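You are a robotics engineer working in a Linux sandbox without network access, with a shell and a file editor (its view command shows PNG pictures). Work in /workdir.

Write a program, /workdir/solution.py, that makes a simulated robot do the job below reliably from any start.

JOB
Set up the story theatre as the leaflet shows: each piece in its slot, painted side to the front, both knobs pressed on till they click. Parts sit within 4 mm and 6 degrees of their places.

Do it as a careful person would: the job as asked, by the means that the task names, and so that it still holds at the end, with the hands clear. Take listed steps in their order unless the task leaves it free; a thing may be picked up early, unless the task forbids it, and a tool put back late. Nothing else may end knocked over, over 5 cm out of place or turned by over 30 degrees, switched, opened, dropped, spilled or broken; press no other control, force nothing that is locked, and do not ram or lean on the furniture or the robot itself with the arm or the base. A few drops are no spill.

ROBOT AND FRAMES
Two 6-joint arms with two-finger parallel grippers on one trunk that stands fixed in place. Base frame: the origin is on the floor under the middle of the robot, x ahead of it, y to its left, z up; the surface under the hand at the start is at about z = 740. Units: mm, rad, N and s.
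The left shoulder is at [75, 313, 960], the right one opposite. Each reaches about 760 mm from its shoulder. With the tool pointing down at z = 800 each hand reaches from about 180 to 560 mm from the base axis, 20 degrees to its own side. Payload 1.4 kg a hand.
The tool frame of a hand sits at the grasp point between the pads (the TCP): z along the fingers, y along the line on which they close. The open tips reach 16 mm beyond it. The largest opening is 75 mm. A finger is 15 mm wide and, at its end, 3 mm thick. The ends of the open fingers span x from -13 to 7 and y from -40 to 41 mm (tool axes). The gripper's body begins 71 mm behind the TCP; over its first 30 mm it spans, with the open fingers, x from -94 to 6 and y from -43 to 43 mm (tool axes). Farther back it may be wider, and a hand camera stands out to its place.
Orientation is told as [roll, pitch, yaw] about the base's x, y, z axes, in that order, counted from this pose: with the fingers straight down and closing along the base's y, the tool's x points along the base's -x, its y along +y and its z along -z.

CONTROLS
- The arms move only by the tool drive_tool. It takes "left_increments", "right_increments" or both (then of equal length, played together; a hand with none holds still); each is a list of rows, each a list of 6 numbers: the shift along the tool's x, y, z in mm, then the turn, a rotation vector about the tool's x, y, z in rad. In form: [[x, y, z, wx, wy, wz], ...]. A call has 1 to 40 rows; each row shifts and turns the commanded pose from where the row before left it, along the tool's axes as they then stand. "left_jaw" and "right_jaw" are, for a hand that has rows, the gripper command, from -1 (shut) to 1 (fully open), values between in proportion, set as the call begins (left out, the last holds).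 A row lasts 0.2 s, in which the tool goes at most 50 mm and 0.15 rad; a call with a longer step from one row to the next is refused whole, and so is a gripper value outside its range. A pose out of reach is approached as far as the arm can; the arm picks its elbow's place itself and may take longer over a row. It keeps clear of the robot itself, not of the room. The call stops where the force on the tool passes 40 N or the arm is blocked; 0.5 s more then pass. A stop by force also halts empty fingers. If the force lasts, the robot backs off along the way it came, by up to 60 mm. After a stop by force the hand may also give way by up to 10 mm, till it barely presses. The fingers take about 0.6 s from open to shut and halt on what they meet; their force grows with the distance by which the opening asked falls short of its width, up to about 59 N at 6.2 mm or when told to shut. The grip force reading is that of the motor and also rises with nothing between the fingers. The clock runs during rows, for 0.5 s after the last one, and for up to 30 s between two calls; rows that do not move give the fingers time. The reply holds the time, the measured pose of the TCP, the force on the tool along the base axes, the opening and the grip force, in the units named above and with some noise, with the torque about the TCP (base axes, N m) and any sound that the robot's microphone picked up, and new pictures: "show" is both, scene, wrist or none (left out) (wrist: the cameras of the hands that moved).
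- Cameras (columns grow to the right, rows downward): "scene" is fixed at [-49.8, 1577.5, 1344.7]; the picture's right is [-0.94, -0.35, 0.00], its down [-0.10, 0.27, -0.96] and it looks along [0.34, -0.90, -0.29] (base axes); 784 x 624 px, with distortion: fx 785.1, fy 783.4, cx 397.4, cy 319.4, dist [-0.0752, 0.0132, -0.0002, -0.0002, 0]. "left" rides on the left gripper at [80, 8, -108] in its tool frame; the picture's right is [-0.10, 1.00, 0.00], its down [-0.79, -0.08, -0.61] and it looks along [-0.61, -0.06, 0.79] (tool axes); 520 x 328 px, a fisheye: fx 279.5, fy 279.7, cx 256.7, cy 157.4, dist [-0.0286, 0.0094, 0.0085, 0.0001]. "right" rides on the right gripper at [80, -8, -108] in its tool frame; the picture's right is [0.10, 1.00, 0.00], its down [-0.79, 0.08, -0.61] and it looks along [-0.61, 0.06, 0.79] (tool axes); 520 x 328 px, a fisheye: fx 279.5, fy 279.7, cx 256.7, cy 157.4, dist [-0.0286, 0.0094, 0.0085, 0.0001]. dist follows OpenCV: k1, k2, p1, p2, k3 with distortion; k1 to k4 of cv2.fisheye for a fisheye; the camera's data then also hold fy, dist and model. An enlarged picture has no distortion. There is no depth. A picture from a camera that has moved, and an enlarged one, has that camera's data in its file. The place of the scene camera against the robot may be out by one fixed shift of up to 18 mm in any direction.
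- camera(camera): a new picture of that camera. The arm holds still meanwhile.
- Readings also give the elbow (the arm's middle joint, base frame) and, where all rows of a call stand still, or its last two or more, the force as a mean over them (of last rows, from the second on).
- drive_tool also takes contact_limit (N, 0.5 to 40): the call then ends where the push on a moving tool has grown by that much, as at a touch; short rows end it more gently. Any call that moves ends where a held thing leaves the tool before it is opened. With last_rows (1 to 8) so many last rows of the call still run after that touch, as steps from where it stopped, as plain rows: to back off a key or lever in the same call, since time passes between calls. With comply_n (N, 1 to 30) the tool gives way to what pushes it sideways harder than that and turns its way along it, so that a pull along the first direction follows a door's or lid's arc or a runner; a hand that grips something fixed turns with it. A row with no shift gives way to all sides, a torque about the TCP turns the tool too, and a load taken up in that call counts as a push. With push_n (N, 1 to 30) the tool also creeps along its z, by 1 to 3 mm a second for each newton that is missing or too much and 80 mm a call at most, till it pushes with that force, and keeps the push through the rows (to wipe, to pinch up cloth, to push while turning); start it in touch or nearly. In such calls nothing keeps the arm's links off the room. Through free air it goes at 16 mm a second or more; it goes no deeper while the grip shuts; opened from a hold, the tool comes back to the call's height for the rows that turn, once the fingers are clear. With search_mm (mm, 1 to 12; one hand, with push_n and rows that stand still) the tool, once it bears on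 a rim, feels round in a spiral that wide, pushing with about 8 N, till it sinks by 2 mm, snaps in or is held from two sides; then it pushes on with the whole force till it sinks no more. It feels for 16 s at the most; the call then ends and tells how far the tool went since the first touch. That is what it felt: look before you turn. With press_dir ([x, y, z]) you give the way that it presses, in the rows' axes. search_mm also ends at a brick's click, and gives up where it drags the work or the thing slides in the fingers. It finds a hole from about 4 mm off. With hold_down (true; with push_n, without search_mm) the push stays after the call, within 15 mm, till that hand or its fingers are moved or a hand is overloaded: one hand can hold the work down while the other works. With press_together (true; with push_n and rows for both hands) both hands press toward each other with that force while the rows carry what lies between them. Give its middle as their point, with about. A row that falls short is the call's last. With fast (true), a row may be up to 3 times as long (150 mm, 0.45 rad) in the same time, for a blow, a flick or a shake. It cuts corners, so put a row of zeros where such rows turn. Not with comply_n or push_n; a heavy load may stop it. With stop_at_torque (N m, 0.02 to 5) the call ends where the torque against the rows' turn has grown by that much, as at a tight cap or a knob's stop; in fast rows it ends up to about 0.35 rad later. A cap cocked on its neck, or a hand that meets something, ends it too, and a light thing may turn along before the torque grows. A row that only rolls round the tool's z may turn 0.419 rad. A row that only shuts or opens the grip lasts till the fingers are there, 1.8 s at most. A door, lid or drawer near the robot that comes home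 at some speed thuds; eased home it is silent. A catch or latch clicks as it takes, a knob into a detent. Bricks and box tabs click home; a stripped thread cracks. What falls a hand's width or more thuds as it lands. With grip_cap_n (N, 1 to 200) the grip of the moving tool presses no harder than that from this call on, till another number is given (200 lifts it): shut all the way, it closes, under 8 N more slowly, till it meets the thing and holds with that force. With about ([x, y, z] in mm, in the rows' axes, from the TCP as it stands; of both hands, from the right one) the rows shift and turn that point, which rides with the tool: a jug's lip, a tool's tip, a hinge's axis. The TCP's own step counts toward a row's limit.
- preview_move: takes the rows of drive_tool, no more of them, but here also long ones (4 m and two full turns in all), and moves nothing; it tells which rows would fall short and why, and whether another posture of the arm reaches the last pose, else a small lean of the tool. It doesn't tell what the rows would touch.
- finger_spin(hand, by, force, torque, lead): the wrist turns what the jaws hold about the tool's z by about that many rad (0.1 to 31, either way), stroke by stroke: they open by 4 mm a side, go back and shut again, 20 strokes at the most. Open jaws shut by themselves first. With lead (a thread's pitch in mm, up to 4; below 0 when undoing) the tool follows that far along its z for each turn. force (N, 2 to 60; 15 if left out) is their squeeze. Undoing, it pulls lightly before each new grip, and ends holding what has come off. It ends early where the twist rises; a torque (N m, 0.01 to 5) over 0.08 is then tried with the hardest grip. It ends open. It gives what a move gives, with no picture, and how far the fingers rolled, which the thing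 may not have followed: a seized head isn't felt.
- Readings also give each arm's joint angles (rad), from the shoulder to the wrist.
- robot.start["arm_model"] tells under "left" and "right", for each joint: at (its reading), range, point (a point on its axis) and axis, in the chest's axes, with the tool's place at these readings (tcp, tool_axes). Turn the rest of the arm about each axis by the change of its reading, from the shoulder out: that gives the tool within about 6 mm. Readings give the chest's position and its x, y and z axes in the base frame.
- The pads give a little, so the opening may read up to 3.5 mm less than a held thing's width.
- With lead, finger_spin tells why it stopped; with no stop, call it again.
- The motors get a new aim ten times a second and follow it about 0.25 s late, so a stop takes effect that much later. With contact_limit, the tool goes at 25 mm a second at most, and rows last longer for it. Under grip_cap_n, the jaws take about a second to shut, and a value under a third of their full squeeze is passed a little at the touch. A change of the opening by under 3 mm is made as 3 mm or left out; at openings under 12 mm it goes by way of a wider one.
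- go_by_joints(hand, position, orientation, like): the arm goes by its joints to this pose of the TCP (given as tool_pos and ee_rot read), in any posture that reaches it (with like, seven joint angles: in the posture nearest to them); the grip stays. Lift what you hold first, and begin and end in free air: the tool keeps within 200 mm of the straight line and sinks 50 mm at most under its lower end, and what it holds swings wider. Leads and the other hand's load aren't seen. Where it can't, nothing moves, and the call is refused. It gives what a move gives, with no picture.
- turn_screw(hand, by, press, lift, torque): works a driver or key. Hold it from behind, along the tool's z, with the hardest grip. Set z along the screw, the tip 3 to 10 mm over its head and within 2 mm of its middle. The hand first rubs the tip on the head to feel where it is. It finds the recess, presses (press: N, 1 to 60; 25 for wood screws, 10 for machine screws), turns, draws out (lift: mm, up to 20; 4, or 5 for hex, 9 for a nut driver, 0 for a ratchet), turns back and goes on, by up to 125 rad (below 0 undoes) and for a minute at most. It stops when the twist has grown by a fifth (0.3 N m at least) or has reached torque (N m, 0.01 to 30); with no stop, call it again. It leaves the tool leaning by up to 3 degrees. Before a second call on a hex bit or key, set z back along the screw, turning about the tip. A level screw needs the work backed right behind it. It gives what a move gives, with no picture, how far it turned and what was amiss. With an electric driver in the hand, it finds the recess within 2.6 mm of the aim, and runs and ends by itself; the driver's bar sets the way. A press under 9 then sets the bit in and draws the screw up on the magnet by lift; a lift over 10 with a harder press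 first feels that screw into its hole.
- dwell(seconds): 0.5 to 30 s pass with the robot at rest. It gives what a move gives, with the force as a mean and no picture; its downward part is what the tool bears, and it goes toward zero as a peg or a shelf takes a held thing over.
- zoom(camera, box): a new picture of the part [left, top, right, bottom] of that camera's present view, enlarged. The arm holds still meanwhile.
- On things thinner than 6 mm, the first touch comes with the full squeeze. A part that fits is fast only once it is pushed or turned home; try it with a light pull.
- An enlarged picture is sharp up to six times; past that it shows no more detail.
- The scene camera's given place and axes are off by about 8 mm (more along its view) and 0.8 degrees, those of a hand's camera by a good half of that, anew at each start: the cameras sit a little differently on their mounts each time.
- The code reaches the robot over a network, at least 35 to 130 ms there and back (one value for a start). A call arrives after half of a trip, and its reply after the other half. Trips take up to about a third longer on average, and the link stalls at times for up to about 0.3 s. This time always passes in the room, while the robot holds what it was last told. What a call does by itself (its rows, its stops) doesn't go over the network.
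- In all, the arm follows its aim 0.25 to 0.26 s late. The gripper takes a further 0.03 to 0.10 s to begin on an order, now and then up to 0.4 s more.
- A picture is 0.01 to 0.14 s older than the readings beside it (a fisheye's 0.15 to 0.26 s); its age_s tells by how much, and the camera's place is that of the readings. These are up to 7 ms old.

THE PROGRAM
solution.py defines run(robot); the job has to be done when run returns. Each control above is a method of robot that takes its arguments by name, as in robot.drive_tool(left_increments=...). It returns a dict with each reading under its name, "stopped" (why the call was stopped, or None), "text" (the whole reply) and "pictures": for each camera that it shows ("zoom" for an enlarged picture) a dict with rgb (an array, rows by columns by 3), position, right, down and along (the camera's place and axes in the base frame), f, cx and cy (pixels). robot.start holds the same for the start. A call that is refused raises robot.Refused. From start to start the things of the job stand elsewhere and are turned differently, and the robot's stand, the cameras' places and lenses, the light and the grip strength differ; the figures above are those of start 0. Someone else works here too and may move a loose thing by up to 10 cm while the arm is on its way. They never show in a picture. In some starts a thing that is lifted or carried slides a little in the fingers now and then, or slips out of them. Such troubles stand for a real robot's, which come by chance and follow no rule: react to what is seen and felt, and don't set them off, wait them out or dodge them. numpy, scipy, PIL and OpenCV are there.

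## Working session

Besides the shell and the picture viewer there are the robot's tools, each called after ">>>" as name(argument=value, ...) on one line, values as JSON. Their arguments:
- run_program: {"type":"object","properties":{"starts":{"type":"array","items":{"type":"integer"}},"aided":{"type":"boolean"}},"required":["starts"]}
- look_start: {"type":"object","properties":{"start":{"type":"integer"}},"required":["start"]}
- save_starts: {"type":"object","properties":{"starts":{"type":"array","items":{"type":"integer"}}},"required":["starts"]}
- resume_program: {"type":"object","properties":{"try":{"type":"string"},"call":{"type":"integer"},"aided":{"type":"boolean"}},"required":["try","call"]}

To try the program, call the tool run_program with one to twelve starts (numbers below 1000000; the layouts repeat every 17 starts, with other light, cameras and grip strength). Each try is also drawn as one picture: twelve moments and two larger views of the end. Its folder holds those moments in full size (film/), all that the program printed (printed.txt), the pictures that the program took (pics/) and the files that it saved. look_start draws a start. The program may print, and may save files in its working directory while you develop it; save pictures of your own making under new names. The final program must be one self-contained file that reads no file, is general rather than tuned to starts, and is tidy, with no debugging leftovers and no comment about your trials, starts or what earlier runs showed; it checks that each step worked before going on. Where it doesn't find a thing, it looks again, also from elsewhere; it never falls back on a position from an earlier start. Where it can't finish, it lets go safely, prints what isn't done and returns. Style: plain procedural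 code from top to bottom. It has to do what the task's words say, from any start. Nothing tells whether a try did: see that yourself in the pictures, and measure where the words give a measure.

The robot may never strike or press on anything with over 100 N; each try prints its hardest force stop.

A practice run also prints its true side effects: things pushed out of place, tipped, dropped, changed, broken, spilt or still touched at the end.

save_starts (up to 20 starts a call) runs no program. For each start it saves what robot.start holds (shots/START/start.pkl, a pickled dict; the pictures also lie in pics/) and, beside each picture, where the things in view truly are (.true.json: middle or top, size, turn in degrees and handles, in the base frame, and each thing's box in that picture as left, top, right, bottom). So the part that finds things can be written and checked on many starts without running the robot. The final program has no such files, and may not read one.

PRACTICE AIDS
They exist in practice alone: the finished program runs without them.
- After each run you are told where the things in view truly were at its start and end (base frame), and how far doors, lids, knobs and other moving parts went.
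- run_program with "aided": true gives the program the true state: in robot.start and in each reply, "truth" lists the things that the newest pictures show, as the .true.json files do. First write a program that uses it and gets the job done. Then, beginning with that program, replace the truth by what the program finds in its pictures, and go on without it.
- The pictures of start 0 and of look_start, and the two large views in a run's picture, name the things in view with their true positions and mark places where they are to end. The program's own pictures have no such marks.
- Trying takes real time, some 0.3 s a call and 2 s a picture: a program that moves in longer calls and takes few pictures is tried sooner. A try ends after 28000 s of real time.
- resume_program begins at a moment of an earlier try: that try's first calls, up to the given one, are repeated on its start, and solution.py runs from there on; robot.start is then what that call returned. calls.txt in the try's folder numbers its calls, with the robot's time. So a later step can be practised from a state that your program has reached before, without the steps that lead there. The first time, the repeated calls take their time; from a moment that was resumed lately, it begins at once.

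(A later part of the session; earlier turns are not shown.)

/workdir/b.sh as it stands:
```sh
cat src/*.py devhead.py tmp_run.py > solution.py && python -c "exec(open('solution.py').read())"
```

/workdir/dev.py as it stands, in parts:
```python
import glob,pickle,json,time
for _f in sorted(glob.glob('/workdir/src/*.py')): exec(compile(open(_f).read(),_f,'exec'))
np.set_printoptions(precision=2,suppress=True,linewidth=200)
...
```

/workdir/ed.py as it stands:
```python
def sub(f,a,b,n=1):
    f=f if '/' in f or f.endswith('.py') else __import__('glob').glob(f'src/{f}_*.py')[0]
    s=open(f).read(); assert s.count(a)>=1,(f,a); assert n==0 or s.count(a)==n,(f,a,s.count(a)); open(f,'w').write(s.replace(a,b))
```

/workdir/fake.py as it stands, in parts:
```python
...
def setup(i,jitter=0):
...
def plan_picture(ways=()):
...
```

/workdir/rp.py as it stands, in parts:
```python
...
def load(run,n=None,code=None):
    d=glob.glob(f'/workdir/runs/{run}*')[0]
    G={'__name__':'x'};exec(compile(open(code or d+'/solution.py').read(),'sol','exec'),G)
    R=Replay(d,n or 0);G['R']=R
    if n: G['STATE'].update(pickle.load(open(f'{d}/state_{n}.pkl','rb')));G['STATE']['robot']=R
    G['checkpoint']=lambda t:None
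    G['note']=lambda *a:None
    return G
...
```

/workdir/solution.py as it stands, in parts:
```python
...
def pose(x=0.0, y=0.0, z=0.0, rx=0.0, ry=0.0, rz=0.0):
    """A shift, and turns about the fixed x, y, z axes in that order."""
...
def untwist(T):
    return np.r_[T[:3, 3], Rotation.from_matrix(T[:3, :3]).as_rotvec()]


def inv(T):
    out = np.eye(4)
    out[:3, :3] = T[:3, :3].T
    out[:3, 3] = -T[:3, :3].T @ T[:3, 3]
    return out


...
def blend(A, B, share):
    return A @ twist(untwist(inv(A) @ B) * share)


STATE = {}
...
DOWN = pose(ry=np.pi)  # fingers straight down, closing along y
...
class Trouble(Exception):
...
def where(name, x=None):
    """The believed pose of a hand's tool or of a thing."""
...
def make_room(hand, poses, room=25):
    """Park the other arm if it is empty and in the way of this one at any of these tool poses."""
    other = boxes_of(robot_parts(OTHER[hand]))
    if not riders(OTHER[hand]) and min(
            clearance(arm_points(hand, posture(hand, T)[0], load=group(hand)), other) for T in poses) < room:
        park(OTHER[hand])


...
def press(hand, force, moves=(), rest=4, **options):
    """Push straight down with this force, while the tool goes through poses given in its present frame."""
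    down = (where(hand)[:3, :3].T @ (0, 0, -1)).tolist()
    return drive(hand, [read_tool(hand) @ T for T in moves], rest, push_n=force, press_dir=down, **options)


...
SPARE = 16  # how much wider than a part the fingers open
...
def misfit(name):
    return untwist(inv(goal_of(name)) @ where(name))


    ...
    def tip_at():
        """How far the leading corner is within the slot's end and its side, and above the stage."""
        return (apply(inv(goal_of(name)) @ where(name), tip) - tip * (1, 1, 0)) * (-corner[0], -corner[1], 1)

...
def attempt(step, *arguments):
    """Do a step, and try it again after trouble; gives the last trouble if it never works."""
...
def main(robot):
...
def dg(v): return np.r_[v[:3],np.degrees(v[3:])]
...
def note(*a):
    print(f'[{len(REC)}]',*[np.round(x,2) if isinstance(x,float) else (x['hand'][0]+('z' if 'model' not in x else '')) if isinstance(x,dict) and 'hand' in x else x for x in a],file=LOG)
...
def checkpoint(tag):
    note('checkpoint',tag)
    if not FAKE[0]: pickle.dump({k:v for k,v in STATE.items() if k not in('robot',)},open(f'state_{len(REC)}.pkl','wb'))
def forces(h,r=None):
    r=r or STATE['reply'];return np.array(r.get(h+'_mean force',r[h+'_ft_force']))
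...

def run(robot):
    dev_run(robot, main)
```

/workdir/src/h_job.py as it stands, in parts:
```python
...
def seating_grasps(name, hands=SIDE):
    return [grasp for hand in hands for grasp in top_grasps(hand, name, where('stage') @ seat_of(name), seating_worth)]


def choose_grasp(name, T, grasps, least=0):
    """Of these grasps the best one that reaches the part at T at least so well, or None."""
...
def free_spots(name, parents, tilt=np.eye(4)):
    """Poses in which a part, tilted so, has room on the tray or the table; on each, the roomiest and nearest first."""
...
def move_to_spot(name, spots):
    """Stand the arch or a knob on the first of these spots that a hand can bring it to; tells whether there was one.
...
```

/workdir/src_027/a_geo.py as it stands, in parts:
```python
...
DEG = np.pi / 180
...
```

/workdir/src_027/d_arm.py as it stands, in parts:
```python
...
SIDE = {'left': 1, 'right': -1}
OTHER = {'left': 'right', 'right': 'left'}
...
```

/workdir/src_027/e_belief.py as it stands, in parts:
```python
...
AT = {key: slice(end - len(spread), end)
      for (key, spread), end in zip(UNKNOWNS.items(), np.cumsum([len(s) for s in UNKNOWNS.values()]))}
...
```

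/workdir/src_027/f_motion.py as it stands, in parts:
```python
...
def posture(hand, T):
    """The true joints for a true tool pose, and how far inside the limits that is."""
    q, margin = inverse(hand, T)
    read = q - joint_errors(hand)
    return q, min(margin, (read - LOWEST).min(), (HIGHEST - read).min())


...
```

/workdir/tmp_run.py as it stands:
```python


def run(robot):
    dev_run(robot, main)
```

```bash
cd /workdir && cat src/i_drag.py src/j_steps.py devhead.py
```

```text
# ---------------------------------------------------------------- sliding the stage and the board

# wood that can be pinched between a slot and another slot or the rim: x, y of its middle, its width, the slot's length
HANDLES = {'stage': [(x, 41, 29.6, 30) for x in (-68, -2, 66)] + [(x, 52.1, 51.8, 30) for x in (-68, -2, 66)] +
                    [(x, 71.1, 13.8, 50) for x in (-55, 0, 55)] + [(x, -49.1, 57.8, 20) for x in (-47, 0, 47)] +
                    [(x, -69.1, 17.8, 18) for x in (-96, 96)],
           'board': [(x, -134.6, 30.8, 20) for x in (-75, 0, 75)] + [(0, -80, 61.6, 20)]}
SWEEP = np.array([1, 1, 160])  # mm for x, y and yaw


def flat_pose(name, point):
    return pose(point[0], point[1], CARRIERS[name], rz=point[2])


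def pinches(name):
    """Ways to pinch a carrier or a piece in it: worth, the tool in its frame, width, opening, the fingers' depth."""
    outline = np.concatenate([np.linspace(a, b, 50) for a, b in (
        ((7, 0, -4), (7, 0, 16)), ((7, 0, 16), (-7, 0, 16)), ((-7, 0, 16), (-25, 0, -4)))])
    for tilt, turn in itertools.product(range(-42, 13, 9), (0, np.pi)):
        R, worth = pose(ry=tilt * DEG, rz=turn) @ DOWN, -abs(tilt + 15) / 60
        along, _, height = apply(R, outline).T
        for x, y, width, length in HANDLES[name]:
            depths = [d for d in np.arange(4, 10) if np.ptp(along[height < height.min() + d]) < length - 3.5]
            if depths:
                sunk = along[height < height.min() + depths[-1]]
                G = shifted(R, (x - (sunk.min() + sunk.max()) / 2, y, -height.min() - depths[-1]))
                yield worth + depths[-1] / 9 - math.hypot(x, y) / 200, G, width, width + 4.5, depths[-1]
        for piece in set(riders(name)) & {'hare', 'duck', 'gate'}:
            local = STATE['on'][piece][1]
            G = shifted(local @ R, (0, 0, 8 - height.min()))
            yield worth + 1 - norm(local[:2, 3]) / 200, G, 8, 8 + SPARE, MODELS[piece]['high'][2] - 8


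def room_for(name, without=()):
    """A function that tells, for rows of (x, y, yaw), the carrier's room toward each neighbour and each limit."""
    half = MODELS[name]['high'][:2]
    others = [(apply(where(other), (MODELS[other]['high'] + MODELS[other]['low']) / 2)[:2], where(other)[:2, :2].T,
               (MODELS[other]['high'] - MODELS[other]['low'])[:2] / 2)
              for other in sorted(STATE['found']) + riders('table') if other != name and other not in without]
    farthest = max(where(name)[0, 3] + np.abs(where(name)[0, :2]) @ half + 25, 660)

    def room(points):
        c, s = np.cos(points[:, 2]), np.sin(points[:, 2])
        axes = np.array([[c, s], [-s, c]]).transpose(2, 0, 1)
        reach = np.abs(axes[:, :, 0]) @ half
        gaps = [inside_table(points) - 40, farthest - points[:, 0] - reach, points[:, 0] - reach - 140]
        for middle, its_axes, its_half in others:
            way, shares = points[:, :2] - middle, np.abs(axes @ its_axes.T)
            gaps.append(np.c_[np.abs((axes @ way[:, :, None])[..., 0]) - half - shares @ its_half,
                              np.abs(way @ its_axes.T) - its_half - half @ shares].max(1))
        return np.array(gaps)
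    return room


def slide_way(name, goal, without=()):
    """Close-set points (x, y, yaw) along which the carrier can slide to the goal, and the least room on the way."""
    start, room, options = STATE['x'][AT[name]] * SWEEP, room_for(name, without), []
    turn = wrap(goal[2] - start[2] / SWEEP[2])

    def strain(inner, end):
        way = np.r_[[start], inner.reshape(-1, 3), [end]]
        cramped = np.maximum(25 - room(np.r_[way, (way[1:] + way[:-1]) / 2] / SWEEP), 0)
        return np.r_[np.diff(way, axis=0).ravel(), cramped.ravel() ** 2 / 8]

    for by, ahead in itertools.product((turn, turn - 2 * np.pi * np.sign(turn))[:1 + (abs(turn) > 2)], (0, 120)):
        end, shares = np.r_[goal[:2], start[2] + by * SWEEP[2]], np.linspace(0, 1, 16)[1:-1, None]
        guess = start + (end - start) * shares - np.sin(np.pi * shares) * (ahead, 0, 0)
        found = least_squares(strain, guess.ravel(), args=(end,), max_nfev=60)
        options.append((found.cost, np.r_[[start], found.x.reshape(-1, 3), [end]]))
    way = min(options, key=lambda option: option[0])[1]
    along = np.r_[0, np.cumsum(norm(np.diff(way, axis=0)))]
    way = np.array([np.interp(np.linspace(0, along[-1], int(along[-1] / 10) + 2), along, w) for w in way.T]).T / SWEEP
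    return way, room(way).min()


def choose_pinch(name, way):
    """The hand and pinch that take the carrier farthest along the way, and how many of its points that is."""
    boxes, around, options = fixed_boxes(name), fixed_boxes(name, *riders(name)), []
    for (worth, G, width, opening, depth), hand in itertools.product(pinches(name), [h for h in SIDE if not riders(h)]):
        margin = posture(hand, shifted(where(name) @ G, (0, 0, depth + 18)))[1]
        if margin > 0.06:
            margins = itertools.takewhile(lambda m: m > 0.08, (posture(hand, flat_pose(name, p) @ G)[1] for p in way))
            count = len(list(margins))
            options.append((count + 3 * worth + 4 * min(margin, 0.3), count, hand, G, width, opening, depth))
    for _, count, hand, G, width, opening, depth in sorted(options, key=lambda option: -option[0]):
        points = [arm_points(hand, posture(hand, flat_pose(name, p) @ G)[0], opening) for p in way[:count:2]]
        if count > 1 and clearance(points[0], boxes) > 3 and min(clearance(p, around) for p in points) > 3:
            return hand, G, width, opening, depth, count
    raise Trouble(f'no hand can pinch the {name}')


def pinch_and_slide(name, way):
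    hand, G, width, opening, depth, count = choose_pinch(name, way)
    note('pinch', hand, dg(untwist(G @ DOWN)), width, depth, count, len(way))

    def above(height):
        return shifted(where(name) @ G, (0, 0, depth + height))

    make_room(hand, [flat_pose(name, point) @ G for point in way[:count]] + [above(20)])
    travel(hand, above(18), 6, opening)
    for height in (5, 2.5):
        if not sight(look(hand), name):
            raise Trouble(f'the {name} is not where it had been', name)
        slide(hand, above(height), 5)
    settle(hand, above(2.5), 1.2, 3)
    note('over', de(above(2.5), where(hand)))
    slide(hand, above(-depth), 3, contact_limit=8)
    disturb(name, 1)
    sight(look(hand), name)
    off = where(hand)[2, 3] - above(-depth)[2, 3]
    note('in', de(above(-depth), where(hand)), STATE['reply']['stopped'])
    if depth - off > 2.5:
        set_jaw(hand, 0)
        note('pinched', read_gap(hand))
        if abs(read_gap(hand) - width + 1) < 3:
            G = inv(where(name)) @ where(hand)
            poses = [shifted(flat_pose(name, point) @ G, (0, 0, 1)) for point in way[1:count]]
            reply = drive(hand, [to_read(hand, T) for T in poses])
            if not reply['stopped'] and gap_between(where(hand), poses[-1])[0] < 30:
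                settle(hand, poses[-1], 6, 1)
            T = where(hand) @ inv(G)
            note('slid', de(flat_pose(name, way[count - 1]), T), forces(hand), reply['stopped'])
            STATE['x'][AT[name]] = *T[:2, 3], yaw_of(T)
            disturb(name, 4)
        set_jaw(hand, opening)
    slide(hand, shifted(where(hand), (0, 0, depth + 20)), 4)
    view = look(hand)
    if not sight(view, name):
        seek_carrier(name)
    for other in sorted(STATE['found'] - {name}):
        disturb(other, 2)
        sight(view, other)
    note('now', STATE['x'][AT[name]] * (1, 1, 57.3), way[-1] * (1, 1, 57.3))


def distance_from(name, goal):
    away = STATE['x'][AT[name]] - goal
    return norm(np.r_[away[:2], wrap(away[2])] * SWEEP)


def slide_carrier(name, goal, within=14):
    for _ in range(8):
        if distance_from(name, goal) < within:
            return
        way, room = slide_way(name, goal)
        note('way', name, len(way), room)
        if room < -15:
            raise Trouble(f'the {name} has no room to slide')
        pinch_and_slide(name, way)
    raise Trouble(f'the {name} does not slide to its place')


def free_place(name, wish, give, spare, without=()):
    """The place (x, y, yaw) with room round it that is nearest to the wish; give tells how little each number matters."""
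    room = room_for(name, without)

    def strain(point):
        return np.r_[(point - wish) / give, np.maximum(spare - room(point[None])[:, 0], 0) / 8]

    return least_squares(strain, np.array(wish, float), x_scale=give).x


def working_place(name, farther=0):
    """Where the stage or the board is handiest: facing the robot, near the table's edge."""
    y, behind, nearest, yaw = {'stage': (0, 88, 330, -90), 'board': (310, 62, 372, -85)}[name]
    wish = max(STATE['edge'][0] + STATE['edge'][1] * y + behind, nearest) + farther, y, yaw * DEG
    return free_place(name, wish, (8, 120, 4 * DEG), 22, ['arch'])


def clear_arch_away():
    """Move the arch to the tray."""
    if not move_to_spot('arch', free_spots('arch', ['tray'])):
        take_as_it_lies('arch')
        empty_hands()
        seek_part('arch')


def bring_stage():
    """Turn the stage to face the robot and draw it near; the board and the arch give way if they must."""
    STATE.setdefault('board was', STATE['x'][AT['board']].copy())
    empty_hands()
    seek_part('arch')
    for _ in range(2):
        if slide_way('stage', working_place('stage'), ['arch'])[1] < 12:
            slide_carrier('board', STATE['x'][AT['board']] + (0, 40, 0), 20)
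    goal = STATE['stage place'] = working_place('stage')
    note('working place', goal * (1, 1, 57.3))
    if slide_way('stage', goal)[1] < min(slide_way('stage', goal, ['arch'])[1], 15) - 3:
        clear_arch_away()
    slide_carrier('stage', goal)


def keep_stage_in_place():
    """Slide the stage back if it has crept far, or so near the table's edge that a push on a pillar would tip it."""
    sockets = np.array([(where('stage') @ seat_of(pillar))[:2, 3] for pillar in PILLARS])
    if inside_table(sockets).min() < 12 or distance_from('stage', STATE['stage place']) > 35:
        slide_carrier('stage', STATE['stage place'])


def put_board_back():
    if 'board was' in STATE:
        slide_carrier('board', free_place('board', STATE['board was'], (10, 10, 8 * DEG), 12), 20)


# ---------------------------------------------------------------- the steps

LEAFLET = (tuple(SLOTS), PILLARS, ('arch',), KNOBS)  # each group needs those before it to be in place


def bring_board(name, grasps):
    """Slide the board to where a piece in it is easier to take, if it is hard to take now."""
    def ease(place):
        STATE['x'][AT['board']] = place
        grasp = choose_grasp(name, where(name), grasps)
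        STATE['x'][AT['board']] = now
        return min(grasp['first'], 0.3) if grasp else 0

    now = STATE['x'][AT['board']].copy()
    if ease(now) < 0.22:
        best = max((working_place('board', farther) for farther in (0, 30, 60)), key=ease)
        if ease(best) > ease(now) + 0.03:
            slide_carrier('board', best)


def bring_knob(name, grasps):
    """A knob that is held aslant turns in the fingers when it is pressed: stand it where a hand can take it more steeply.

    Gives the grasps that are left to choose from."""
    for slant in (20 * DEG, 26 * DEG):
        steep = [grasp for grasp in grasps if -grasp['G'][2, 2] > math.cos(slant) and grasp['last'] > 0.3]
        spots = (T for T in free_spots(name, ['tray', 'table']) if choose_grasp(name, T, steep, 0.2))
        if choose_grasp(name, where(name), steep) or move_to_spot(name, spots):
            return steep
    return grasps


def fetch(name):
    """Take a part: by a grasp that also seats it, or else so that the other hand can take it over."""
    grasps = seating_grasps(name)
    if name in KNOBS:
        grasps = bring_knob(name, grasps)
    elif STATE['on'][name][0] == 'board' and name not in STATE['fallen']:
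        bring_board(name, grasps)
    grasp = choose_grasp(name, where(name), grasps)
    if not grasp or name in PILLARS and grasp['last'] < 0.25:
        take_as_it_lies(name, grasps, grasp)
    else:
        take(name, grasp)


def handiest_goal(name):
    """Of the held part's look-alike turns in its place, the one that the hand reaches best; None if it reaches none."""
    hand, G, turns, boxes = holder(name), inv(STATE['on'][name][1]), GRIPS[name][3], fixed_boxes(name)
    if abs(STATE['width'][hand] - GRIPS[name][2]) > 4 or G[2, 2] > -0.5:
        return None
    goals = [where('stage') @ seat_of(name) @ pose(rz=2 * np.pi * i / turns) for i in range(turns)]
    options = [(seating_worth(hand, name, T, G, boxes) - 0.01 * gap_between(T, where(name))[1], T) for T in goals]
    worth, goal = max(options, key=lambda option: option[0])
    return goal if worth > -0.5 else None


def carry(name):
    """Bring the held part over its place, with the other hand's camera on it."""
    goal = goal_of(name) if engaged(name) else handiest_goal(name)
    if goal is None:
        hand_over(name)
        goal = handiest_goal(name)
    if goal is None:
        raise Trouble(f'the {name} cannot be brought to its place')
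    hand, above = holder(name), shifted(goal, (0, 0, DEPTHS[name] + 35))
    if not engaged(name):
        make_room(hand, [tool_for(name, goal), tool_for(name, above)])
        travel(hand, tool_for(name, above), 6)
    tilts = corners_to_lead(hand, name, goal, inv(STATE['on'][name][1]))[:2] if name in TABS else []
    watch(hand, name, [goal, above] + [leaning(name, goal, corner, lean, dip * share, -8, -8)
                                       for _, corner, lean, dip in tilts for share in (0, 1)])
    planned = tool_for(name, goal)
    measure(hand, name)
    distance, angle = gap_between(planned, tool_for(name, goal))
    if distance > 10 or angle > 8 * DEG:
        raise Trouble(f'the {name} has slid in the fingers')


def check_seat(hand, name):
    """See that a part which has been let go sits in its place."""
    views = stage_views(hand, name)
    if not sight_thing(views, name, slack(1.5, 1.5, 2, 1, 1, 1), 0.45):
        lose(name)
        raise Trouble(f'the {name} is not seen in its place', *([] if views else ['stage']))
    note('placed', name, dg(misfit(name)), end_heights(name))
    if not seated(name):
        raise Trouble(f'the {name} does not sit in its place')


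def install(name):
    """Take a part, carry it to the stage, fit it and let go."""
    seek_part(name)
    if holder(name) or not seated(name):
        if not holder(name):
            fetch(name)
        checkpoint('taken ' + name)
        carry(name)
        checkpoint('above ' + name)
        hand = holder(name)
        fit_part(hand, name)
        let_go(hand, name, 'stage')
        if 'pop' in STATE['heard']:
            STATE['clicked'].discard(name)
        if name not in STATE['clicked']:
            check_seat(hand, name)
    put(name, 'stage', goal_of(name))
    STATE['fallen'].discard(name)
    checkpoint('done ' + name)


def recover(lost):
    """After trouble: lift a held part off the rim of its place, and seek the carriers that were lost from sight."""
    for hand in SIDE:
        for name in riders(hand):
            off = misfit(name)
            if not engaged(name) and norm(off[:2]) < 40 and off[2] < DEPTHS[name] + 25:
                slide(hand, shifted(where(hand), (0, 0, DEPTHS[name] + 35 - off[2])), 4)
    for name in lost:
        disturb(name, 5)
        seek_carrier(name)


def attempt(step, *arguments):
    """Do a step, and try it again after trouble; gives the last trouble if it never works."""
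    lost = ()
    for STATE['troubles'] in range(8):
        try:
            recover(lost)
            step(*arguments)
            return None
        except Trouble as trouble:
            problem, *lost = trouble.args
        except STATE['robot'].Refused as refusal:
            problem = str(refusal)
        note('TROUBLE', problem)
    return problem


def install_all(parts, left):
    """Install parts in their order, striking each off the list; one that fails is tried again after the next."""
    problems, due = {}, list(parts)
    for _ in range(len(parts) + 10):
        if not due:
            break
        name = due.pop(0)
        attempt(keep_stage_in_place)
        problems[name] = attempt(install, name)
        if problems[name]:
            attempt(empty_hands)
        else:
            left.remove(name)
            due = [other for other in parts if other in left]
    return '; '.join(filter(None, problems.values()))


def main(robot):
    start_belief(robot)
    left = [name for parts in LEAFLET for name in parts]
    problem = attempt(survey) or attempt(bring_stage)
    for parts in LEAFLET:
        problem = problem or install_all(parts, left)
        if parts is LEAFLET[0]:
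            attempt(put_board_back)
    attempt(empty_hands)
    for hand in SIDE:
        attempt(park, hand)
    print(f'Not in place: {", ".join(left)} ({problem}).' if left else 'The theatre is set up.')


import glob, pickle, time, copy, traceback
np.set_printoptions(precision=2,suppress=True,linewidth=200)
import io
LOG=io.StringIO();np.set_printoptions(legacy='1.25');FAKE=[0];REC=[];SAVE=[0]
def dg(v): return np.r_[v[:3],np.degrees(v[3:])]
def de(A,B): return dg(untwist(inv(A)@B))
def overlay(view,parts,scale=2):
    im=cv2.resize(view['rgb'][:,:,::-1],None,fx=scale,fy=scale,interpolation=cv2.INTER_CUBIC)
    for u in (pixels(view,seen_edges(view,parts,np.eye(4),[],3000)[:,:3])+.5)*scale-.5:
        cv2.circle(im,(int(round(u[0])),int(round(u[1]))),0,(255,0,255),-1)
    return im
def note(*a):
    print(f'[{len(REC)}]',*[np.round(x,2) if isinstance(x,float) else (x['hand'][0]+('z' if 'model' not in x else '')) if isinstance(x,dict) and 'hand' in x else x for x in a],file=LOG)
class Recorder:
    def __init__(s,r): s.r=r;s.start=r.start;s.Refused=r.Refused
    def __getattr__(s,n):
        def f(**k):
            r=getattr(s.r,n)(**k)
            for l in r.get('text','').split('\n'):
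                if l and not l.startswith(('left_','right_','chest','time','left joints','right joints')) and n not in('camera','zoom'): note('   TEXT',l[:260])
            REC.append((n,k,{a:(b if a!='pictures' else {c:{x:y for x,y in p.items() if x!='rgb'} for c,p in b.items()}) for a,b in r.items()}))
            return r
        return f
def dev_run(robot,body):
    t=time.time()
    try: body(Recorder(robot))
    except Exception: note(traceback.format_exc());print(traceback.format_exc()[-300:])
    open('log.txt','w').write(LOG.getvalue())
    print('calls',len(REC),'sim',STATE['reply']['time'],'real',round(time.time()-t),'cpu',round(time.process_time()))
    if not FAKE[0]: pickle.dump((robot.start,REC),open('rec.pkl','wb'))
def checkpoint(tag):
    note('checkpoint',tag)
    if not FAKE[0]: pickle.dump({k:v for k,v in STATE.items() if k not in('robot',)},open(f'state_{len(REC)}.pkl','wb'))
def forces(h,r=None):
    r=r or STATE['reply'];return np.array(r.get(h+'_mean force',r[h+'_ft_force']))
def resume(robot,d,n):
    STATE.update(pickle.load(open(glob.glob(f'/workdir/runs/{d}*/state_{n}.pkl')[0],'rb')));STATE['robot']=robot
    if 'left_tool_pos' in robot.start: STATE['reply']=robot.start
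    call('dwell',seconds=.5)
```

```bash
cd /workdir && cat ed.py && cat > e40.py <<'EOF'
from ed import sub
sub('h',"""                yield dict(hand=hand, G=grasps[angle], width=width, opening=width + SPARE, goal=goal @ pose(rz=turn), last=last,
                           worth=worth + 0.04 * STATE['troubles'] * random.random(), tilt=tilt, up=up + aside / 100)""",
"""                yield dict(hand=hand, G=grasps[angle], width=width, opening=width + SPARE, goal=goal @ pose(rz=turn),
                           last=last, worth=worth + 0.04 * STATE['troubles'] * random.random())""")
sub('h',"""    best = max((grasp for grasp in grasps if grasp['first'] > least), key=lambda grasp: grasp['worth'] + 0.5 * grasp['first'],
               default=None)
    if best: note('grasp', best['hand'], name, [round(best.get(k, 0), 2) for k in ('worth', 'tilt', 'up', 'first', 'last')])
    return best
""","""    return max((grasp for grasp in grasps if grasp['first'] > least), default=None,
               key=lambda grasp: grasp['worth'] + 0.5 * grasp['first'])
""")
sub('h',"""    make_room(hand, [where(name) @ G, where(name) @ near])
""","""    note('grasp', hand, name, dg(untwist(G @ DOWN)), [round(grasp.get(k, 0), 2) for k in ('worth', 'first', 'last')])
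    make_room(hand, [where(name) @ G, where(name) @ near])
""")
sub('h',"grasp['tilt'], grasp['up'], grasp['last'])","grasp['last'])")
sub('h',"""        reply = press(hand, 1.5, moves, 2)
        note(' key', aim[2:], tip_at(), dg(misfit(name))[3:], forces(hand), reply['stopped'])""","""        press(hand, 1.5, moves, 2)
        note(' key', aim[2:], tip_at(), dg(misfit(name))[3:], forces(hand), STATE['reply']['stopped'])""")
sub('h',"""        reply = press(hand, 1.5, rest=8)
        note(' peck', dg(misfit(name)), forces(hand), reply['stopped'])""","""        press(hand, 1.5, rest=8)
        note(' peck', dg(misfit(name)), forces(hand), STATE['reply']['stopped'])""")
sub('h',"""    reply = press(hand, force, moves, 3)
    note('pressed', dg(misfit(name)), forces(hand), reply['stopped'])""","""    press(hand, force, moves, 3)
    note('pressed', dg(misfit(name)), forces(hand), STATE['reply']['stopped'])""")
sub('h',"""        reply = press(hand, force, [inv(now) @ blend(now, upright, i / 3) for i in (1, 2, 3)], 7)
        note('knob', force, dg(misfit(name)), forces(hand), reply['stopped'])""","""        press(hand, force, [inv(now) @ blend(now, upright, i / 3) for i in (1, 2, 3)], 7)
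        note('knob', force, dg(misfit(name)), forces(hand), STATE['reply']['stopped'])""")
sub('h',"misfit(name)[2] < -3.5:","misfit(name)[2] < -5:")
sub('j',"""    for STATE['troubles'] in range(8):
        try:""","""    for troubles in range(8):
        STATE['troubles'] = troubles
        try:""")
sub('j',"""        if problems[name]:
            attempt(empty_hands)
        else:
            left.remove(name)
            due = [other for other in parts if other in left]
""","""        if not problems[name]:
            left.remove(name)
            due = [other for other in parts if other in left]
        elif attempt(empty_hands):
            break
""")
EOF
python e40.py
cat > final.py <<'EOF'
"""Builds the tidy program from src/ by dropping the note()/checkpoint() statements."""
import ast, glob, sys
text=''.join(open(f).read() for f in sorted(glob.glob('src/*.py')))
drop=set()
for n in ast.walk(ast.parse(text)):
    if isinstance(n,ast.Expr) and isinstance(n.value,ast.Call) and getattr(n.value.func,'id','') in('note','checkpoint'):
        drop|=set(range(n.lineno,n.end_lineno+1))
text=''.join(l for i,l in enumerate(text.splitlines(True),1) if i not in drop).replace('def main(robot):','def run(robot):')
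open(sys.argv[1] if len(sys.argv)>1 else 'solution.py','w').write(text)
exec(text,{})
EOF
python final.py final_try.py; python -m pyflakes final_try.py 2>&1 | head; wc final_try.py; awk 'length>120' final_try.py | wc -l; awk 'length>130' final_try.py | wc -l
python - <<'EOF'
import ast,re
t=open('/workdir/final_try.py').read()
tree=ast.parse(t)
names=[n.name for n in tree.body if isinstance(n,(ast.FunctionDef,ast.ClassDef))]
for n in tree.body:
    if isinstance(n,ast.Assign):
        names+=[x.id for x in ast.walk(n.targets[0]) if isinstance(x,ast.Name)]
used=[x.id for x in ast.walk(tree) if isinstance(x,ast.Name) and isinstance(x.ctx,ast.Load)]
print('unused',[n for n in names if n not in used])
import builtins
for f in tree.body:
    if isinstance(f,ast.FunctionDef):
        st={x.id for x in ast.walk(f) if isinstance(x,ast.Name) and isinstance(x.ctx,ast.Store)}|{a.arg for x in ast.walk(f) if isinstance(x,ast.arguments) for a in x.args+x.kwonlyargs+[y for y in (x.vararg,x.kwarg) if y]}|{x.name for x in ast.walk(f) if isinstance(x,(ast.FunctionDef,ast.ExceptHandler)) and x is not f and x.name}
        ld={x.id for x in ast.walk(f) if isinstance(x,ast.Name) and isinstance(x.ctx,ast.Load)}
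        if st-ld-{'_'}: print(f.name,'unused locals',st-ld-{'_'})
        und=ld-st-set(names)-set(dir(builtins))-{'np','cv2','math','itertools','least_squares','dijkstra','KDTree','Rotation','theilslopes'}
        if und: print(f.name,'undefined',und)
        if st&set(names): print(f.name,'shadows',st&set(names))
EOF
```

```text
def sub(f,a,b,n=1):
    f=f if '/' in f or f.endswith('.py') else __import__('glob').glob(f'src/{f}_*.py')[0]
    s=open(f).read(); assert s.count(a)>=1,(f,a); assert n==0 or s.count(a)==n,(f,a,s.count(a)); open(f,'w').write(s.replace(a,b))
python3.13: No module named pyflakes
  2230  14061 105063 final_try.py
24
2
unused ['run']
tray_model shadows {'holder'}
sight_thing unused locals {'after'}
insert_tab shadows {'attempt'}
catch_peg shadows {'attempt'}
fit_part shadows {'attempt'}
pinches shadows {'sunk'}
```

```bash
cd /workdir && sh b.sh && cat par.sh t2.py && sh par.sh t2.py 2>&1 | cut -c1-200 | tail -60
```

```text
export OMP_NUM_THREADS=1 OPENBLAS_NUM_THREADS=1
python3 $1 "range(0,17,2)" > /tmp/o0 2>&1 & python3 $1 "range(1,17,2)" > /tmp/o1 2>&1; wait; cat /tmp/o0 /tmp/o1 | sort -n -s
exec(open('fake.py').read())
OUT=[]
def note(*a):
    if a[0]=='way': OUT.append(f'{a[1]}{a[3]:.0f}')
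    if a[0]=='grasp' and (a[3][4]<.3 or abs(a[3][1])>35): OUT.append(f'{"".join(x[:2] for x in a[2].split())}:{a[1][0]}{a[3][1]}/{a[3][4]*100:.0f}')
    if a[0]=='meeting': OUT.append('MEET')
    if a[0]=='TROUBLE': OUT.append('XXX '+a[1])
    if a[0]=='SHORT': OUT.append('SHORT'+str((round(a[2],2),a[3],a[4])))
def survey(): pass
for i in eval(sys.argv[1]):
    rb=setup(i);t=time.time();OUT.clear()
    _sb=start_belief;start_belief=lambda r:None;main(rb);start_belief=_sb
    print(i,' '.join(OUT),'|',rb.calls,rb.pics,round(rb.t),round(time.time()-t),flush=True)
Still running in the background as job /tmp/bash_jobs.1000/0d7d3fb6d8fd (pid 4821).
```

```bash
cd /workdir && cat /tmp/o0 /tmp/o1 | sort -n -s | sed -E 's/ [a-z]{2,4}:[lr][-0-9.e]+\/[-0-9]+//g' | cut -c1-260; nproc
```

```text
Not in place: left knob (the left hand has no clear way).
0 stage25 board25 board18 XXX the left hand has no clear way XXX the left hand has no clear way XXX the left hand has no clear way XXX the left hand has no clear way XXX the left hand has no clear way XXX the left hand has no clear way XXX the left hand has no
The theatre is set up.
The theatre is set up.
The theatre is set up.
The theatre is set up.
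The theatre is set up.
The theatre is set up.
The theatre is set up.
The theatre is set up.
The theatre is set up.
The theatre is set up.
The theatre is set up.
The theatre is set up.
The theatre is set up.
The theatre is set up.
The theatre is set up.
The theatre is set up.
1 stage22 | 288 117 628 67
2 stage22 board22 board11 | 325 133 691 83
3 stage22 board22 board22 board22 board22 | 334 137 701 90
4 stage17 board22 board4 | 314 129 647 67
5 stage38 board29 board29 | 302 125 638 67
6 stage21 board22 board22 | 299 125 612 63
7 stage14 board22 board22 | 318 129 669 93
8 board25 stage23 board25 board3 | 338 137 701 91
9 stage22 board22 board22 | 326 133 689 76
10 stage21 board22 board22 board22 board22 | 321 133 687 82
11 board25 board25 stage19 board22 board-12 MEET | 341 140 742 107
12 stage19 board22 board3 | 312 129 659 66
13 stage21 board22 board22 | 306 125 655 79
14 stage14 board23 board23 | 316 129 658 81
15 stage19 board23 board23 | 314 129 680 89
16 stage14 board22 board22 board22 | 328 133 682 102
2
```

```bash
cd /workdir && cat fake.py && cat > t31.py <<'EOF'
exec(open('fake.py').read())
def note(*a):
    if a[0] in('grasp','TROUBLE','checkpoint','SHORT'): print(*a,flush=True)
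    if a[0]=='TROUBLE': raise SystemExit
def checkpoint(tag):
    print(tag,flush=True)
    if tag=='done arch': pickle.dump({k:v for k,v in STATE.items() if k!='robot'},open('/tmp/st0.pkl','wb'))
def survey(): pass
_tr=travel
def travel(hand,T,*a,**k):
    try: return _tr(hand,T,*a,**k)
    except Trouble:
        traceback.print_stack(limit=6);print(dg(untwist(T@DOWN)),posture(hand,T),dg(untwist(where(hand)@DOWN)),dg(untwist(where(OTHER[hand])@DOWN)))
        pickle.dump(({k:v for k,v in STATE.items() if k!='robot'},hand,T),open('/tmp/st1.pkl','wb'))
        raise
rb=setup(0)
start_belief=lambda r:None;main(rb)
EOF
python t31.py 2>&1 | tail -30 | cut -c1-220
```

```text
"""Kinematic stand-in for the robot: no vision, no physics. Tests the planners."""
exec(open('/workdir/dev.py').read())
import lay,sys,traceback
VERB=[0]
def note(*a):
    if VERB[0]: print('  ',*[np.round(x,2) if isinstance(x,float) else x for x in a if not isinstance(x,dict)])
def de(A,B): return dg(untwist(inv(A)@B))
def checkpoint(t): pass
def forces(h): return 0
class Fake:
    class Refused(Exception): pass
    def __init__(s,i):
        s.start=pickle.load(open(f'/workdir/shots/{i%17}/start.pkl','rb'));s.r={k:v for k,v in s.start.items() if k!='pictures'};s.calls=0;s.pics=0;s.t=0;s.short=0
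    def drive_tool(s,**k):
        s.calls+=1;r=dict(s.r);r['stopped']=None
        for h in SIDE:
            if h+'_increments' in k:
                T=pose(*r[h+'_tool_pos'],*r[h+'_ee_rot'])@DOWN
                assert len(k[h+'_increments'])<=40
                for row in k[h+'_increments']:
                    assert norm(row[:3])<=50 and norm(row[3:])<=.15,row
                    T=T@twist(np.array(row));s.t+=.2
                q,m=inverse(h,T)
                if m<0: s.short+=1;note('SHORT',h,m,q,[f.name for f in traceback.extract_stack()][-6:-3])
                sd=SIDE[h]
                r[h+'_tool_pos']=T[:3,3].tolist();r[h+'_ee_rot']=Rotation.from_matrix((T@inv(DOWN))[:3,:3]).as_euler('xyz').tolist()
                r[h+'_joint angles']=[-sd*q[0],q[1],0,q[2],q[3],sd*q[4]+np.pi/2,sd*q[5]]
                if h+'_jaw' in k:
                    g=(k[h+'_jaw']+1)*37.5;r[h+'_finger_gap']=g if g>0 else STATE['w']-.7 if STATE.get('mode')!='pinch' else r[h+'_finger_gap']-(SPARE if abs(r[h+'_finger_gap']-24)<.01 else 4.5)-.7
        s.r=r;return r
    def dwell(s,**k): return s.r
def look(hand,points=None):
    STATE['robot'].pics+=1;return dict(hand=hand)
def sight(*a,**k): return True
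def sight_thing(*a,**k): return True
_ps=pinch_and_slide
def pinch_and_slide(*a,**k):
    STATE['mode']='pinch'
    try: return _ps(*a,**k)
    finally: STATE['mode']=None
def setup(i,jitter=0):
    rb=Fake(i);STATE.clear();start_belief(rb);rng=np.random.default_rng(i)
    T=lay.things(i%17);g=lambda n:[t for t in T if t['name']==n]
    P=lambda t,z:pose(*t['centre'][:2],z,rz=t['yaw']*DEG)
    pl=sorted(g('stage pillar'),key=lambda t:-t['centre'][1])[0]
    W={'stage':P(g('theatre stage')[0],0),'board':P(g('meadow backdrop')[0],0)@pose(0,-115),'tray':P(pl,0)@pose(5,-70)}
    for n,X in W.items(): STATE['x'][AT[n]]=*X[:2,3],yaw_of(X);STATE['found'].add(n)
    for name,(_,_,_,x,y) in SLOTS.items(): STATE['on'][name]=('board',pose(x,y))
    STATE['on'].update(zip(PILLARS,[('tray',pose(x,70,14)) for x in (-5,75)]))
    for n,t in zip(('arch',*KNOBS),g('stage arch')+sorted(g('round knob'),key=lambda t:-t['centre'][1])):
        par,z=support_at(t['centre'][:2]);put(n,par,P(t,z))
    STATE['edge']=(min(apply(where(n),MODELS[n]['points'])[:,0].min() for n in (*CARRIERS,"arch"))-35,0)
    return rb
def plan_picture(ways=()):
    im=np.full((560,1300,3),255,np.uint8);f=lambda p:np.int32(np.c_[650-p[:,1],760-p[:,0]])
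    def R(n,T,c): cv2.polylines(im,[f(apply(T,np.c_[box(MODELS[n]['low'][0],MODELS[n]['high'][0],MODELS[n]['low'][1],MODELS[n]['high'][1]),np.zeros(4)]))],True,c,2)
    for n,w in ways:
        for p in w[::4]: R(n,flat_pose(n,p),(0,200,0))
    for n in list(STATE['found'])+list(STATE['on']): R(n,where(n),(0,0,0))
    cv2.line(im,(0,int(760-STATE['edge'][0])),(1300,int(760-STATE['edge'][0])),(0,0,255),2)
    return im

def press(hand,force,moves=(),rest=4,**o):
    name=riders(hand)[0]
    return drive(hand,[read_tool(hand)@T for T in moves],rest)
def fit_part(hand,name):
    if name in SLOTS or name in PILLARS: insert_tab(hand,name,0)
    slide(hand,tool_for(name,goal_of(name)))
    if name in KNOBS: STATE['clicked'].add(name)
def find_loose(view,name,least=0):
    T=where(name);p,z=support_at(T[:2,3]);put(name,p,pose(*T[:2,3],z,rz=yaw_of(T)));return True
_g0=grip
def grip(name,grasp):
    STATE['w']=grasp['width'];return _g0(name,grasp)
taken right curtain
above right curtain
done right curtain
grasp right left pillar [ -0.    -6.73  97.66  23.51 -23.51  87.75] [np.float64(0.32), 0.45, np.float64(0.39)]
taken left pillar
above left pillar
done left pillar
grasp right right pillar [ -0.    -6.73  97.66  23.51 -23.51  87.75] [np.float64(0.32), 0.45, np.float64(0.39)]
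taken right pillar
above right pillar
done right pillar
grasp right arch [  4.99  -0.    38.89  28.16  -0.   177.78] [np.float64(0.43), 0.45, np.float64(0.45)]
taken arch
above arch
done arch
grasp right left knob [ -4.32  -2.5   22.89   4.71 -17.59  29.75] [np.float64(0.27), np.float32(0.42), np.float64(0.39)]
grasp left left knob [   4.32    2.5    19.89  -23.5    -6.3  -148.4 ] [np.float64(0.34), np.float32(0.38), np.float64(0.36)]
  File "/workdir/src/j_steps.py", line 98, in install
    fetch(name)
  File "/workdir/src/j_steps.py", line 46, in fetch
    take(name, grasp)
  File "/workdir/src/h_job.py", line 221, in take
    grip(name, grasp)
  File "<string>", line 74, in grip
  File "/workdir/src/h_job.py", line 194, in grip
    travel(hand, where(name) @ near, 6, grasp['opening'])
  File "/workdir/t31.py", line 13, in travel
    traceback.print_stack(limit=6);print(dg(untwist(T@DOWN)),posture(hand,T),dg(untwist(where(hand)@DOWN)),dg(untwist(where(OTHER[hand])@DOWN)))
[480.    12.22 782.13 -14.13 -14.13 -89.19] (array([-0.59,  1.04,  1.04,  0.88, -0.26, -0.96]), 0.4080218227799378) [ 227.34  138.75 1114.99  -22.85  -16.32    6.31] [ 270. -400. 1010.    0.   -0.   -0.]
TROUBLE the left hand has no clear way
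```

```bash
cd /workdir && for d in runs/022_* runs/027_*; do echo "$(basename $d): $(grep -h 'working place' $d/log.txt | tail -1 | sed 's/.*place//') $(grep -h "grasp .* knob\|\] knob \|TROUBLE.*knob" $d/log.txt | sed -E 's/^\[[0-9]+\] //; s/grasp (l|r)[a-z]+ (l|r)[a-z]+ knob \[[^,]*, ([^,]*),.*/\2K:\1\3/; s/^knob ([0-9]+) .*/\1/; s/TROUBLE.*/X/' | tr '\n' ' ' | cut -c1-170)"; done
cat > t32.py <<'EOF'
exec(open('fake.py').read())
rb=setup(0);STATE.update(pickle.load(open('/tmp/st0.pkl','rb')))
print(STATE['stage place'],STATE['edge'],where('left knob')[:3,3],where('right knob')[:3,3])
for h in SIDE:
  print(h,sorted({(round(np.degrees(np.arccos(-g['G'][2,2]))),round(float(g['last']),2)) for g in seating_grasps('left knob',[h])}))
cv2.imwrite('v/a.png',cv2.resize(plan_picture(),None,fx=.6,fy=.6,interpolation=cv2.INTER_AREA))
EOF
python t32.py
```

```text
022_start51:  [379.91   0.   -90.01] lK:r-30 6 rK:r-12 6 10 
022_start52:  [330.03 -91.6  -89.89] lK:r-12 X lK:r-12 6 rK:r-12 6 10 
022_start53:  [332.97  25.25 -90.  ] lK:r-30 rK:r-12 X X rK:r-12 X X rK:r-6 6 10 14 18 lK:r-30 
022_start54:  [330.    26.07 -90.04] 
022_start55:  [392.   -57.42 -90.04] lK:r-18 X lK:r-18 X lK:r-18 6 10 14 rK:r-12 6 10 14 18 
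022_start56:  [330.     0.   -90.01] lK:r-24 6 10 rK:r-12 6 10 
022_start57:  [329.99 -25.68 -90.04] lK:r-18 X lK:r-18 6 10 rK:r-12 6 10 14 
022_start58:  [329.99  41.4  -89.95] lK:r-30 6 10 rK:r-12 6 10 14 
022_start59:  [376.17   0.   -90.01] lK:r-30 6 10 rK:r-12 6 10 14 
022_start60:  [329.96  46.7  -89.96] lK:r-36 6 10 14 18 22 rK:r-12 X X rK:r-12 X rK:r-12 X rK:r-6 6 10 
022_start61:  [329.99  90.13 -89.88] 
022_start62:  [392.   117.92 -89.84] lK:l-42 lK:r-12 lK:l-42 6 10 14 18 22 26 29 6 10 14 18 22 26 29 6 10 14 18 22 26 29 X 6 10 14 18 22 26 29 X lK:l-12 X X lK:l-24 X rK:r-18 X rK:r-12 X X X X X X X 
027_start63:  [384.   -36.98 -90.01] lK:r-24 6 rK:r-12 6 10 14 18 
027_start64:  [329.99 -49.01 -90.07] lK:r-24 6 10 rK:r-12 6 10 14 18 
027_start65:  [330.    13.61 -90.  ] lK:r-24 6 10 14 18 rK:r-12 6 10 
027_start66:  [384.    11.28 -90.01] lK:r-24 6 rK:r-12 6 10 14 
027_start67:  [329.95  72.63 -89.93] 
027_start68:  [378.38   0.   -90.01] lK:r-24 6 10 14 18 rK:r-12 6 10 14 18 
027_start69:  [330.03 -91.23 -89.89] lK:r-12 6 10 14 rK:r-12 6 10 
027_start70:  [332.7   24.32 -90.  ] X X X X X X X X rK:r-12 6 10 14 18 X X X X X X X X 
027_start71:  [330.    30.48 -90.05] lK:l-24 lK:r0 lK:l-24 6 10 14 rK:r-6 6 10 14 
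027_start72:  [388.   -59.51 -90.04] lK:r-24 6 10 14 rK:r-12 6 
027_start73:  [330.     0.   -90.01] lK:r-24 6 rK:r-12 X rK:r-12 6 10 
027_start74:  [329.99 -25.26 -90.04] lK:r-18 6 10 14 18 rK:r-12 6 10 
[361.49   0.    -1.57] (np.float64(273.48645865867536), 0) [ 467. -246.  746.] [ 450. -399.  746.]
left [(0, 0.28), (0, 0.29), (0, 0.3), (0, 0.31), (6, 0.28), (6, 0.29), (6, 0.3), (6, 0.31), (6, 0.34), (6, 0.35), (6, 0.36), (6, 0.37), (6, 0.38), (12, 0.28), (12, 0.29), (12, 0.3), (12, 0.31), (12, 0.32), (12, 0.36), (12, 0.37), (12, 0.38), (12, 0.39), (12, 0.4), (12, 0.41), (12, 0.42), (12, 0.43), (18, 0.28), (18, 0.29), (18, 0.3), (18, 0.31), (18, 0.36), (18, 0.37), (18, 0.38), (18, 0.39), (18, 0.4), (18, 0.41), (18, 0.42), (24, 0.27), (24, 0.28), (24, 0.29), (24, 0.3), (24, 0.31), (24, 0.38), (24, 0.39), (24, 0.4), (24, 0.41), (30, 0.38), (30, 0.39), (30, 0.4), (36, 0.38), (36, 0.39), (36, 0.4), (42, 0.37), (42, 0.38), (42, 0.39), (48, 0.37), (48, 0.38), (48, 0.39)]
right [(12, 0.09), (12, 0.1), (12, 0.11), (12, 0.12), (12, 0.13), (18, 0.13), (18, 0.14), (18, 0.15), (18, 0.16), (18, 0.17), (18, 0.18), (18, 0.19), (18, 0.2), (18, 0.21), (24, 0.15), (24, 0.16), (24, 0.17), (24, 0.18), (24, 0.19), (24, 0.2), (24, 0.38), (24, 0.39), (24, 0.4), (24, 0.41), (30, 0.38), (30, 0.39), (30, 0.4), (36, 0.37), (36, 0.38), (36, 0.39), (36, 0.4), (42, 0.37), (42, 0.38), (42, 0.39), (48, 0.37), (48, 0.38), (48, 0.39)]
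```

View /workdir/v/a.png

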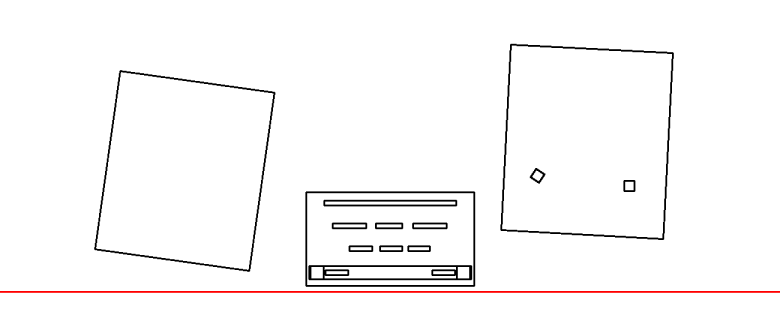

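```bash
cd /workdir && cat > t33.py <<'EOF'
exec(open('fake.py').read())
import re,glob
def note(*a): pass
ds=sorted(glob.glob('runs/022_*')+glob.glob('runs/027_*'))
for d in ds[int(sys.argv[1])::2]:
    m=re.findall(r'\[(\d+)\] checkpoint done arch',open(d+'/log.txt').read())
    if not m: continue
    i=int(d.split('start')[1]);rb=setup(i);STATE.update(pickle.load(open(f'{d}/state_{m[0]}.pkl','rb')));STATE['troubles']=0
    n='left knob';gs=seating_grasps(n);out=[]
    sl=lambda g:round(np.degrees(np.arccos(-g['G'][2,2])))
    for last in (.3,.15):
        out.append(next((f"{s}{g['hand'][0]}" for s in range(0,50,6) for g in [choose_grasp(n,where(n),[g for g in gs if sl(g)==s and g['last']>last])] if g),None))
    steep=[g for g in gs if sl(g)<26 and g['last']>.3]
    if not choose_grasp(n,where(n),steep):
        for p in ('tray','table'):
            out.append(next((T[:2,3].round() for T in free_spots(n,[p]) if choose_grasp(n,T,steep,.2)),None))
    print(i,i%17,STATE['x'][AT['stage']][:2].round(),out,flush=True)
EOF
export OMP_NUM_THREADS=1 OPENBLAS_NUM_THREADS=1; python t33.py 0 > /tmp/o0 2>&1 & OMP_NUM_THREADS=1 python t33.py 1 > /tmp/o1 2>&1; wait; cat /tmp/o0 /tmp/o1 | sort -n
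```

```text
51 0 [387.   8.] ['24r', '24r']
52 1 [335. -83.] ['12r', '6r']
53 2 [338.  40.] ['30r', '24r', None, array([ 300., -160.])]
55 4 [389. -54.] ['18r', '18r']
56 5 [335.   7.] ['24r', '18r']
57 6 [336. -13.] ['18r', '12r']
58 7 [332.  56.] ['30r', '30r', array([ 326., -202.]), array([ 240., -240.])]
59 8 [381.  11.] ['30r', '24r', None, array([500.,   0.])]
60 9 [332.  63.] ['30r', '30r', None, array([460., -40.])]
62 11 [394. 125.] [None, None, None, array([520., 200.])]
63 12 [379. -41.] ['24r', '18r']
64 13 [336. -36.] ['24r', '12r']
65 14 [324.  44.] ['24r', '24r']
66 15 [384.   8.] ['24r', '24r']
68 0 [378.  11.] ['24r', '24r']
69 1 [328. -77.] ['12r', '6r']
70 2 [337.  37.] ['30r', '24r', None, array([ 300., -200.])]
71 3 [331.  57.] ['30r', '30r', array([ 228., -233.]), array([460., -80.])]
72 4 [383. -59.] ['24r', '18r']
73 5 [329.   6.] ['24r', '18r']
74 6 [333. -22.] ['18r', '6r']
```

```bash
cd /workdir && cat > e41.py <<'EOF'
from ed import sub
sub('j','''    """A knob that is held aslant turns in the fingers when it is pressed: stand it where a hand can take it more steeply.

    Gives the grasps that are left to choose from."""
    for slant in (20 * DEG, 26 * DEG):
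        steep = [grasp for grasp in grasps if -grasp['G'][2, 2] > math.cos(slant) and grasp['last'] > 0.3]
        spots = (T for T in free_spots(name, ['tray', 'table']) if choose_grasp(name, T, steep, 0.2))
        if choose_grasp(name, where(name), steep) or move_to_spot(name, spots):
            return steep
    return grasps
''','''    """A knob that is held far aslant jams when it is pressed: if need be, stand it where it can be taken more steeply.

    Gives the grasps that are left to choose from."""
    steep, fair = [[grasp for grasp in grasps if -grasp['G'][2, 2] > math.cos(slant * DEG) and grasp['last'] > 0.3]
                   for slant in (26, 32)]
    for choice in (steep, fair):
        if choose_grasp(name, where(name), choice):
            return choice
    spots = (T for T in free_spots(name, ['tray', 'table']) if choose_grasp(name, T, steep, 0.2))
    return steep if move_to_spot(name, spots) else grasps
''')
EOF
python e41.py; sh b.sh; cat > t34.py <<'EOF'
exec(open('fake.py').read())
import re,glob
def note(*a):
    if a[0] in('grasp','TROUBLE','SHORT','meeting'): print(*a,where('left knob')[:3,3].round(),flush=True)
d='runs/022_start62'
m=re.findall(r'\[(\d+)\] checkpoint done arch',open(d+'/log.txt').read())
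rb=setup(62);STATE.update(pickle.load(open(f'{d}/state_{m[0]}.pkl','rb')));STATE['troubles']=0;rb.r=STATE['reply']
im=plan_picture();print(STATE['board was'],STATE['x'][AT['board']],STATE['stage place'])
print(attempt(install,'left knob'))
cv2.imwrite('v/a.png',cv2.resize(im,None,fx=.6,fy=.6,interpolation=cv2.INTER_AREA))
EOF
python t34.py
```

```text
[536.79 349.49   4.81] [513.26 394.35  -1.58] [392.   117.92  -1.57]
grasp right left knob [  0.  -0.  18.   0.  -0. 120.] [np.float32(0.75), 0, 0] [ 462. -267.  746.]
TROUBLE the left knob cannot be handed over [ 499. -241.  746.]
grasp right left knob [-0.  0. 18.  0. -0.  0.] [np.float32(0.8), 0, 0] [ 499. -241.  746.]
TROUBLE the left knob cannot be handed over [ 499. -241.  746.]
grasp right left knob [  0.  -0.  18.   0.  -0. -30.] [np.float32(0.82), 0, 0] [ 499. -241.  746.]
TROUBLE the left knob cannot be handed over [ 499. -241.  746.]
grasp right left knob [  0.     2.85  20.63 -11.77  11.77  89.44] [np.float32(0.85), 0, 0] [ 499. -241.  746.]
TROUBLE the left knob cannot be handed over [ 499. -241.  746.]
grasp right left knob [ -2.85   0.    20.63   0.   -15.     0.  ] [np.float32(0.9), 0, 0] [ 499. -241.  746.]
TROUBLE the left knob cannot be handed over [ 499. -241.  746.]
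grasp right left knob [  0.  -0.  18.   0.  -0. -60.] [np.float32(0.97), 0, 0] [ 499. -241.  746.]
TROUBLE the left knob cannot be handed over [ 499. -241.  746.]
grasp right left knob [-0. -0. 18.  0. -0. 60.] [np.float32(1.01), 0, 0] [ 499. -241.  746.]
TROUBLE the left knob cannot be handed over [ 499. -241.  746.]
grasp right left knob [-0. -0. 18.  0. -0. 90.] [np.float32(1.1), 0, 0] [ 499. -241.  746.]
TROUBLE the left knob cannot be handed over [ 499. -241.  746.]
the left knob cannot be handed over
```

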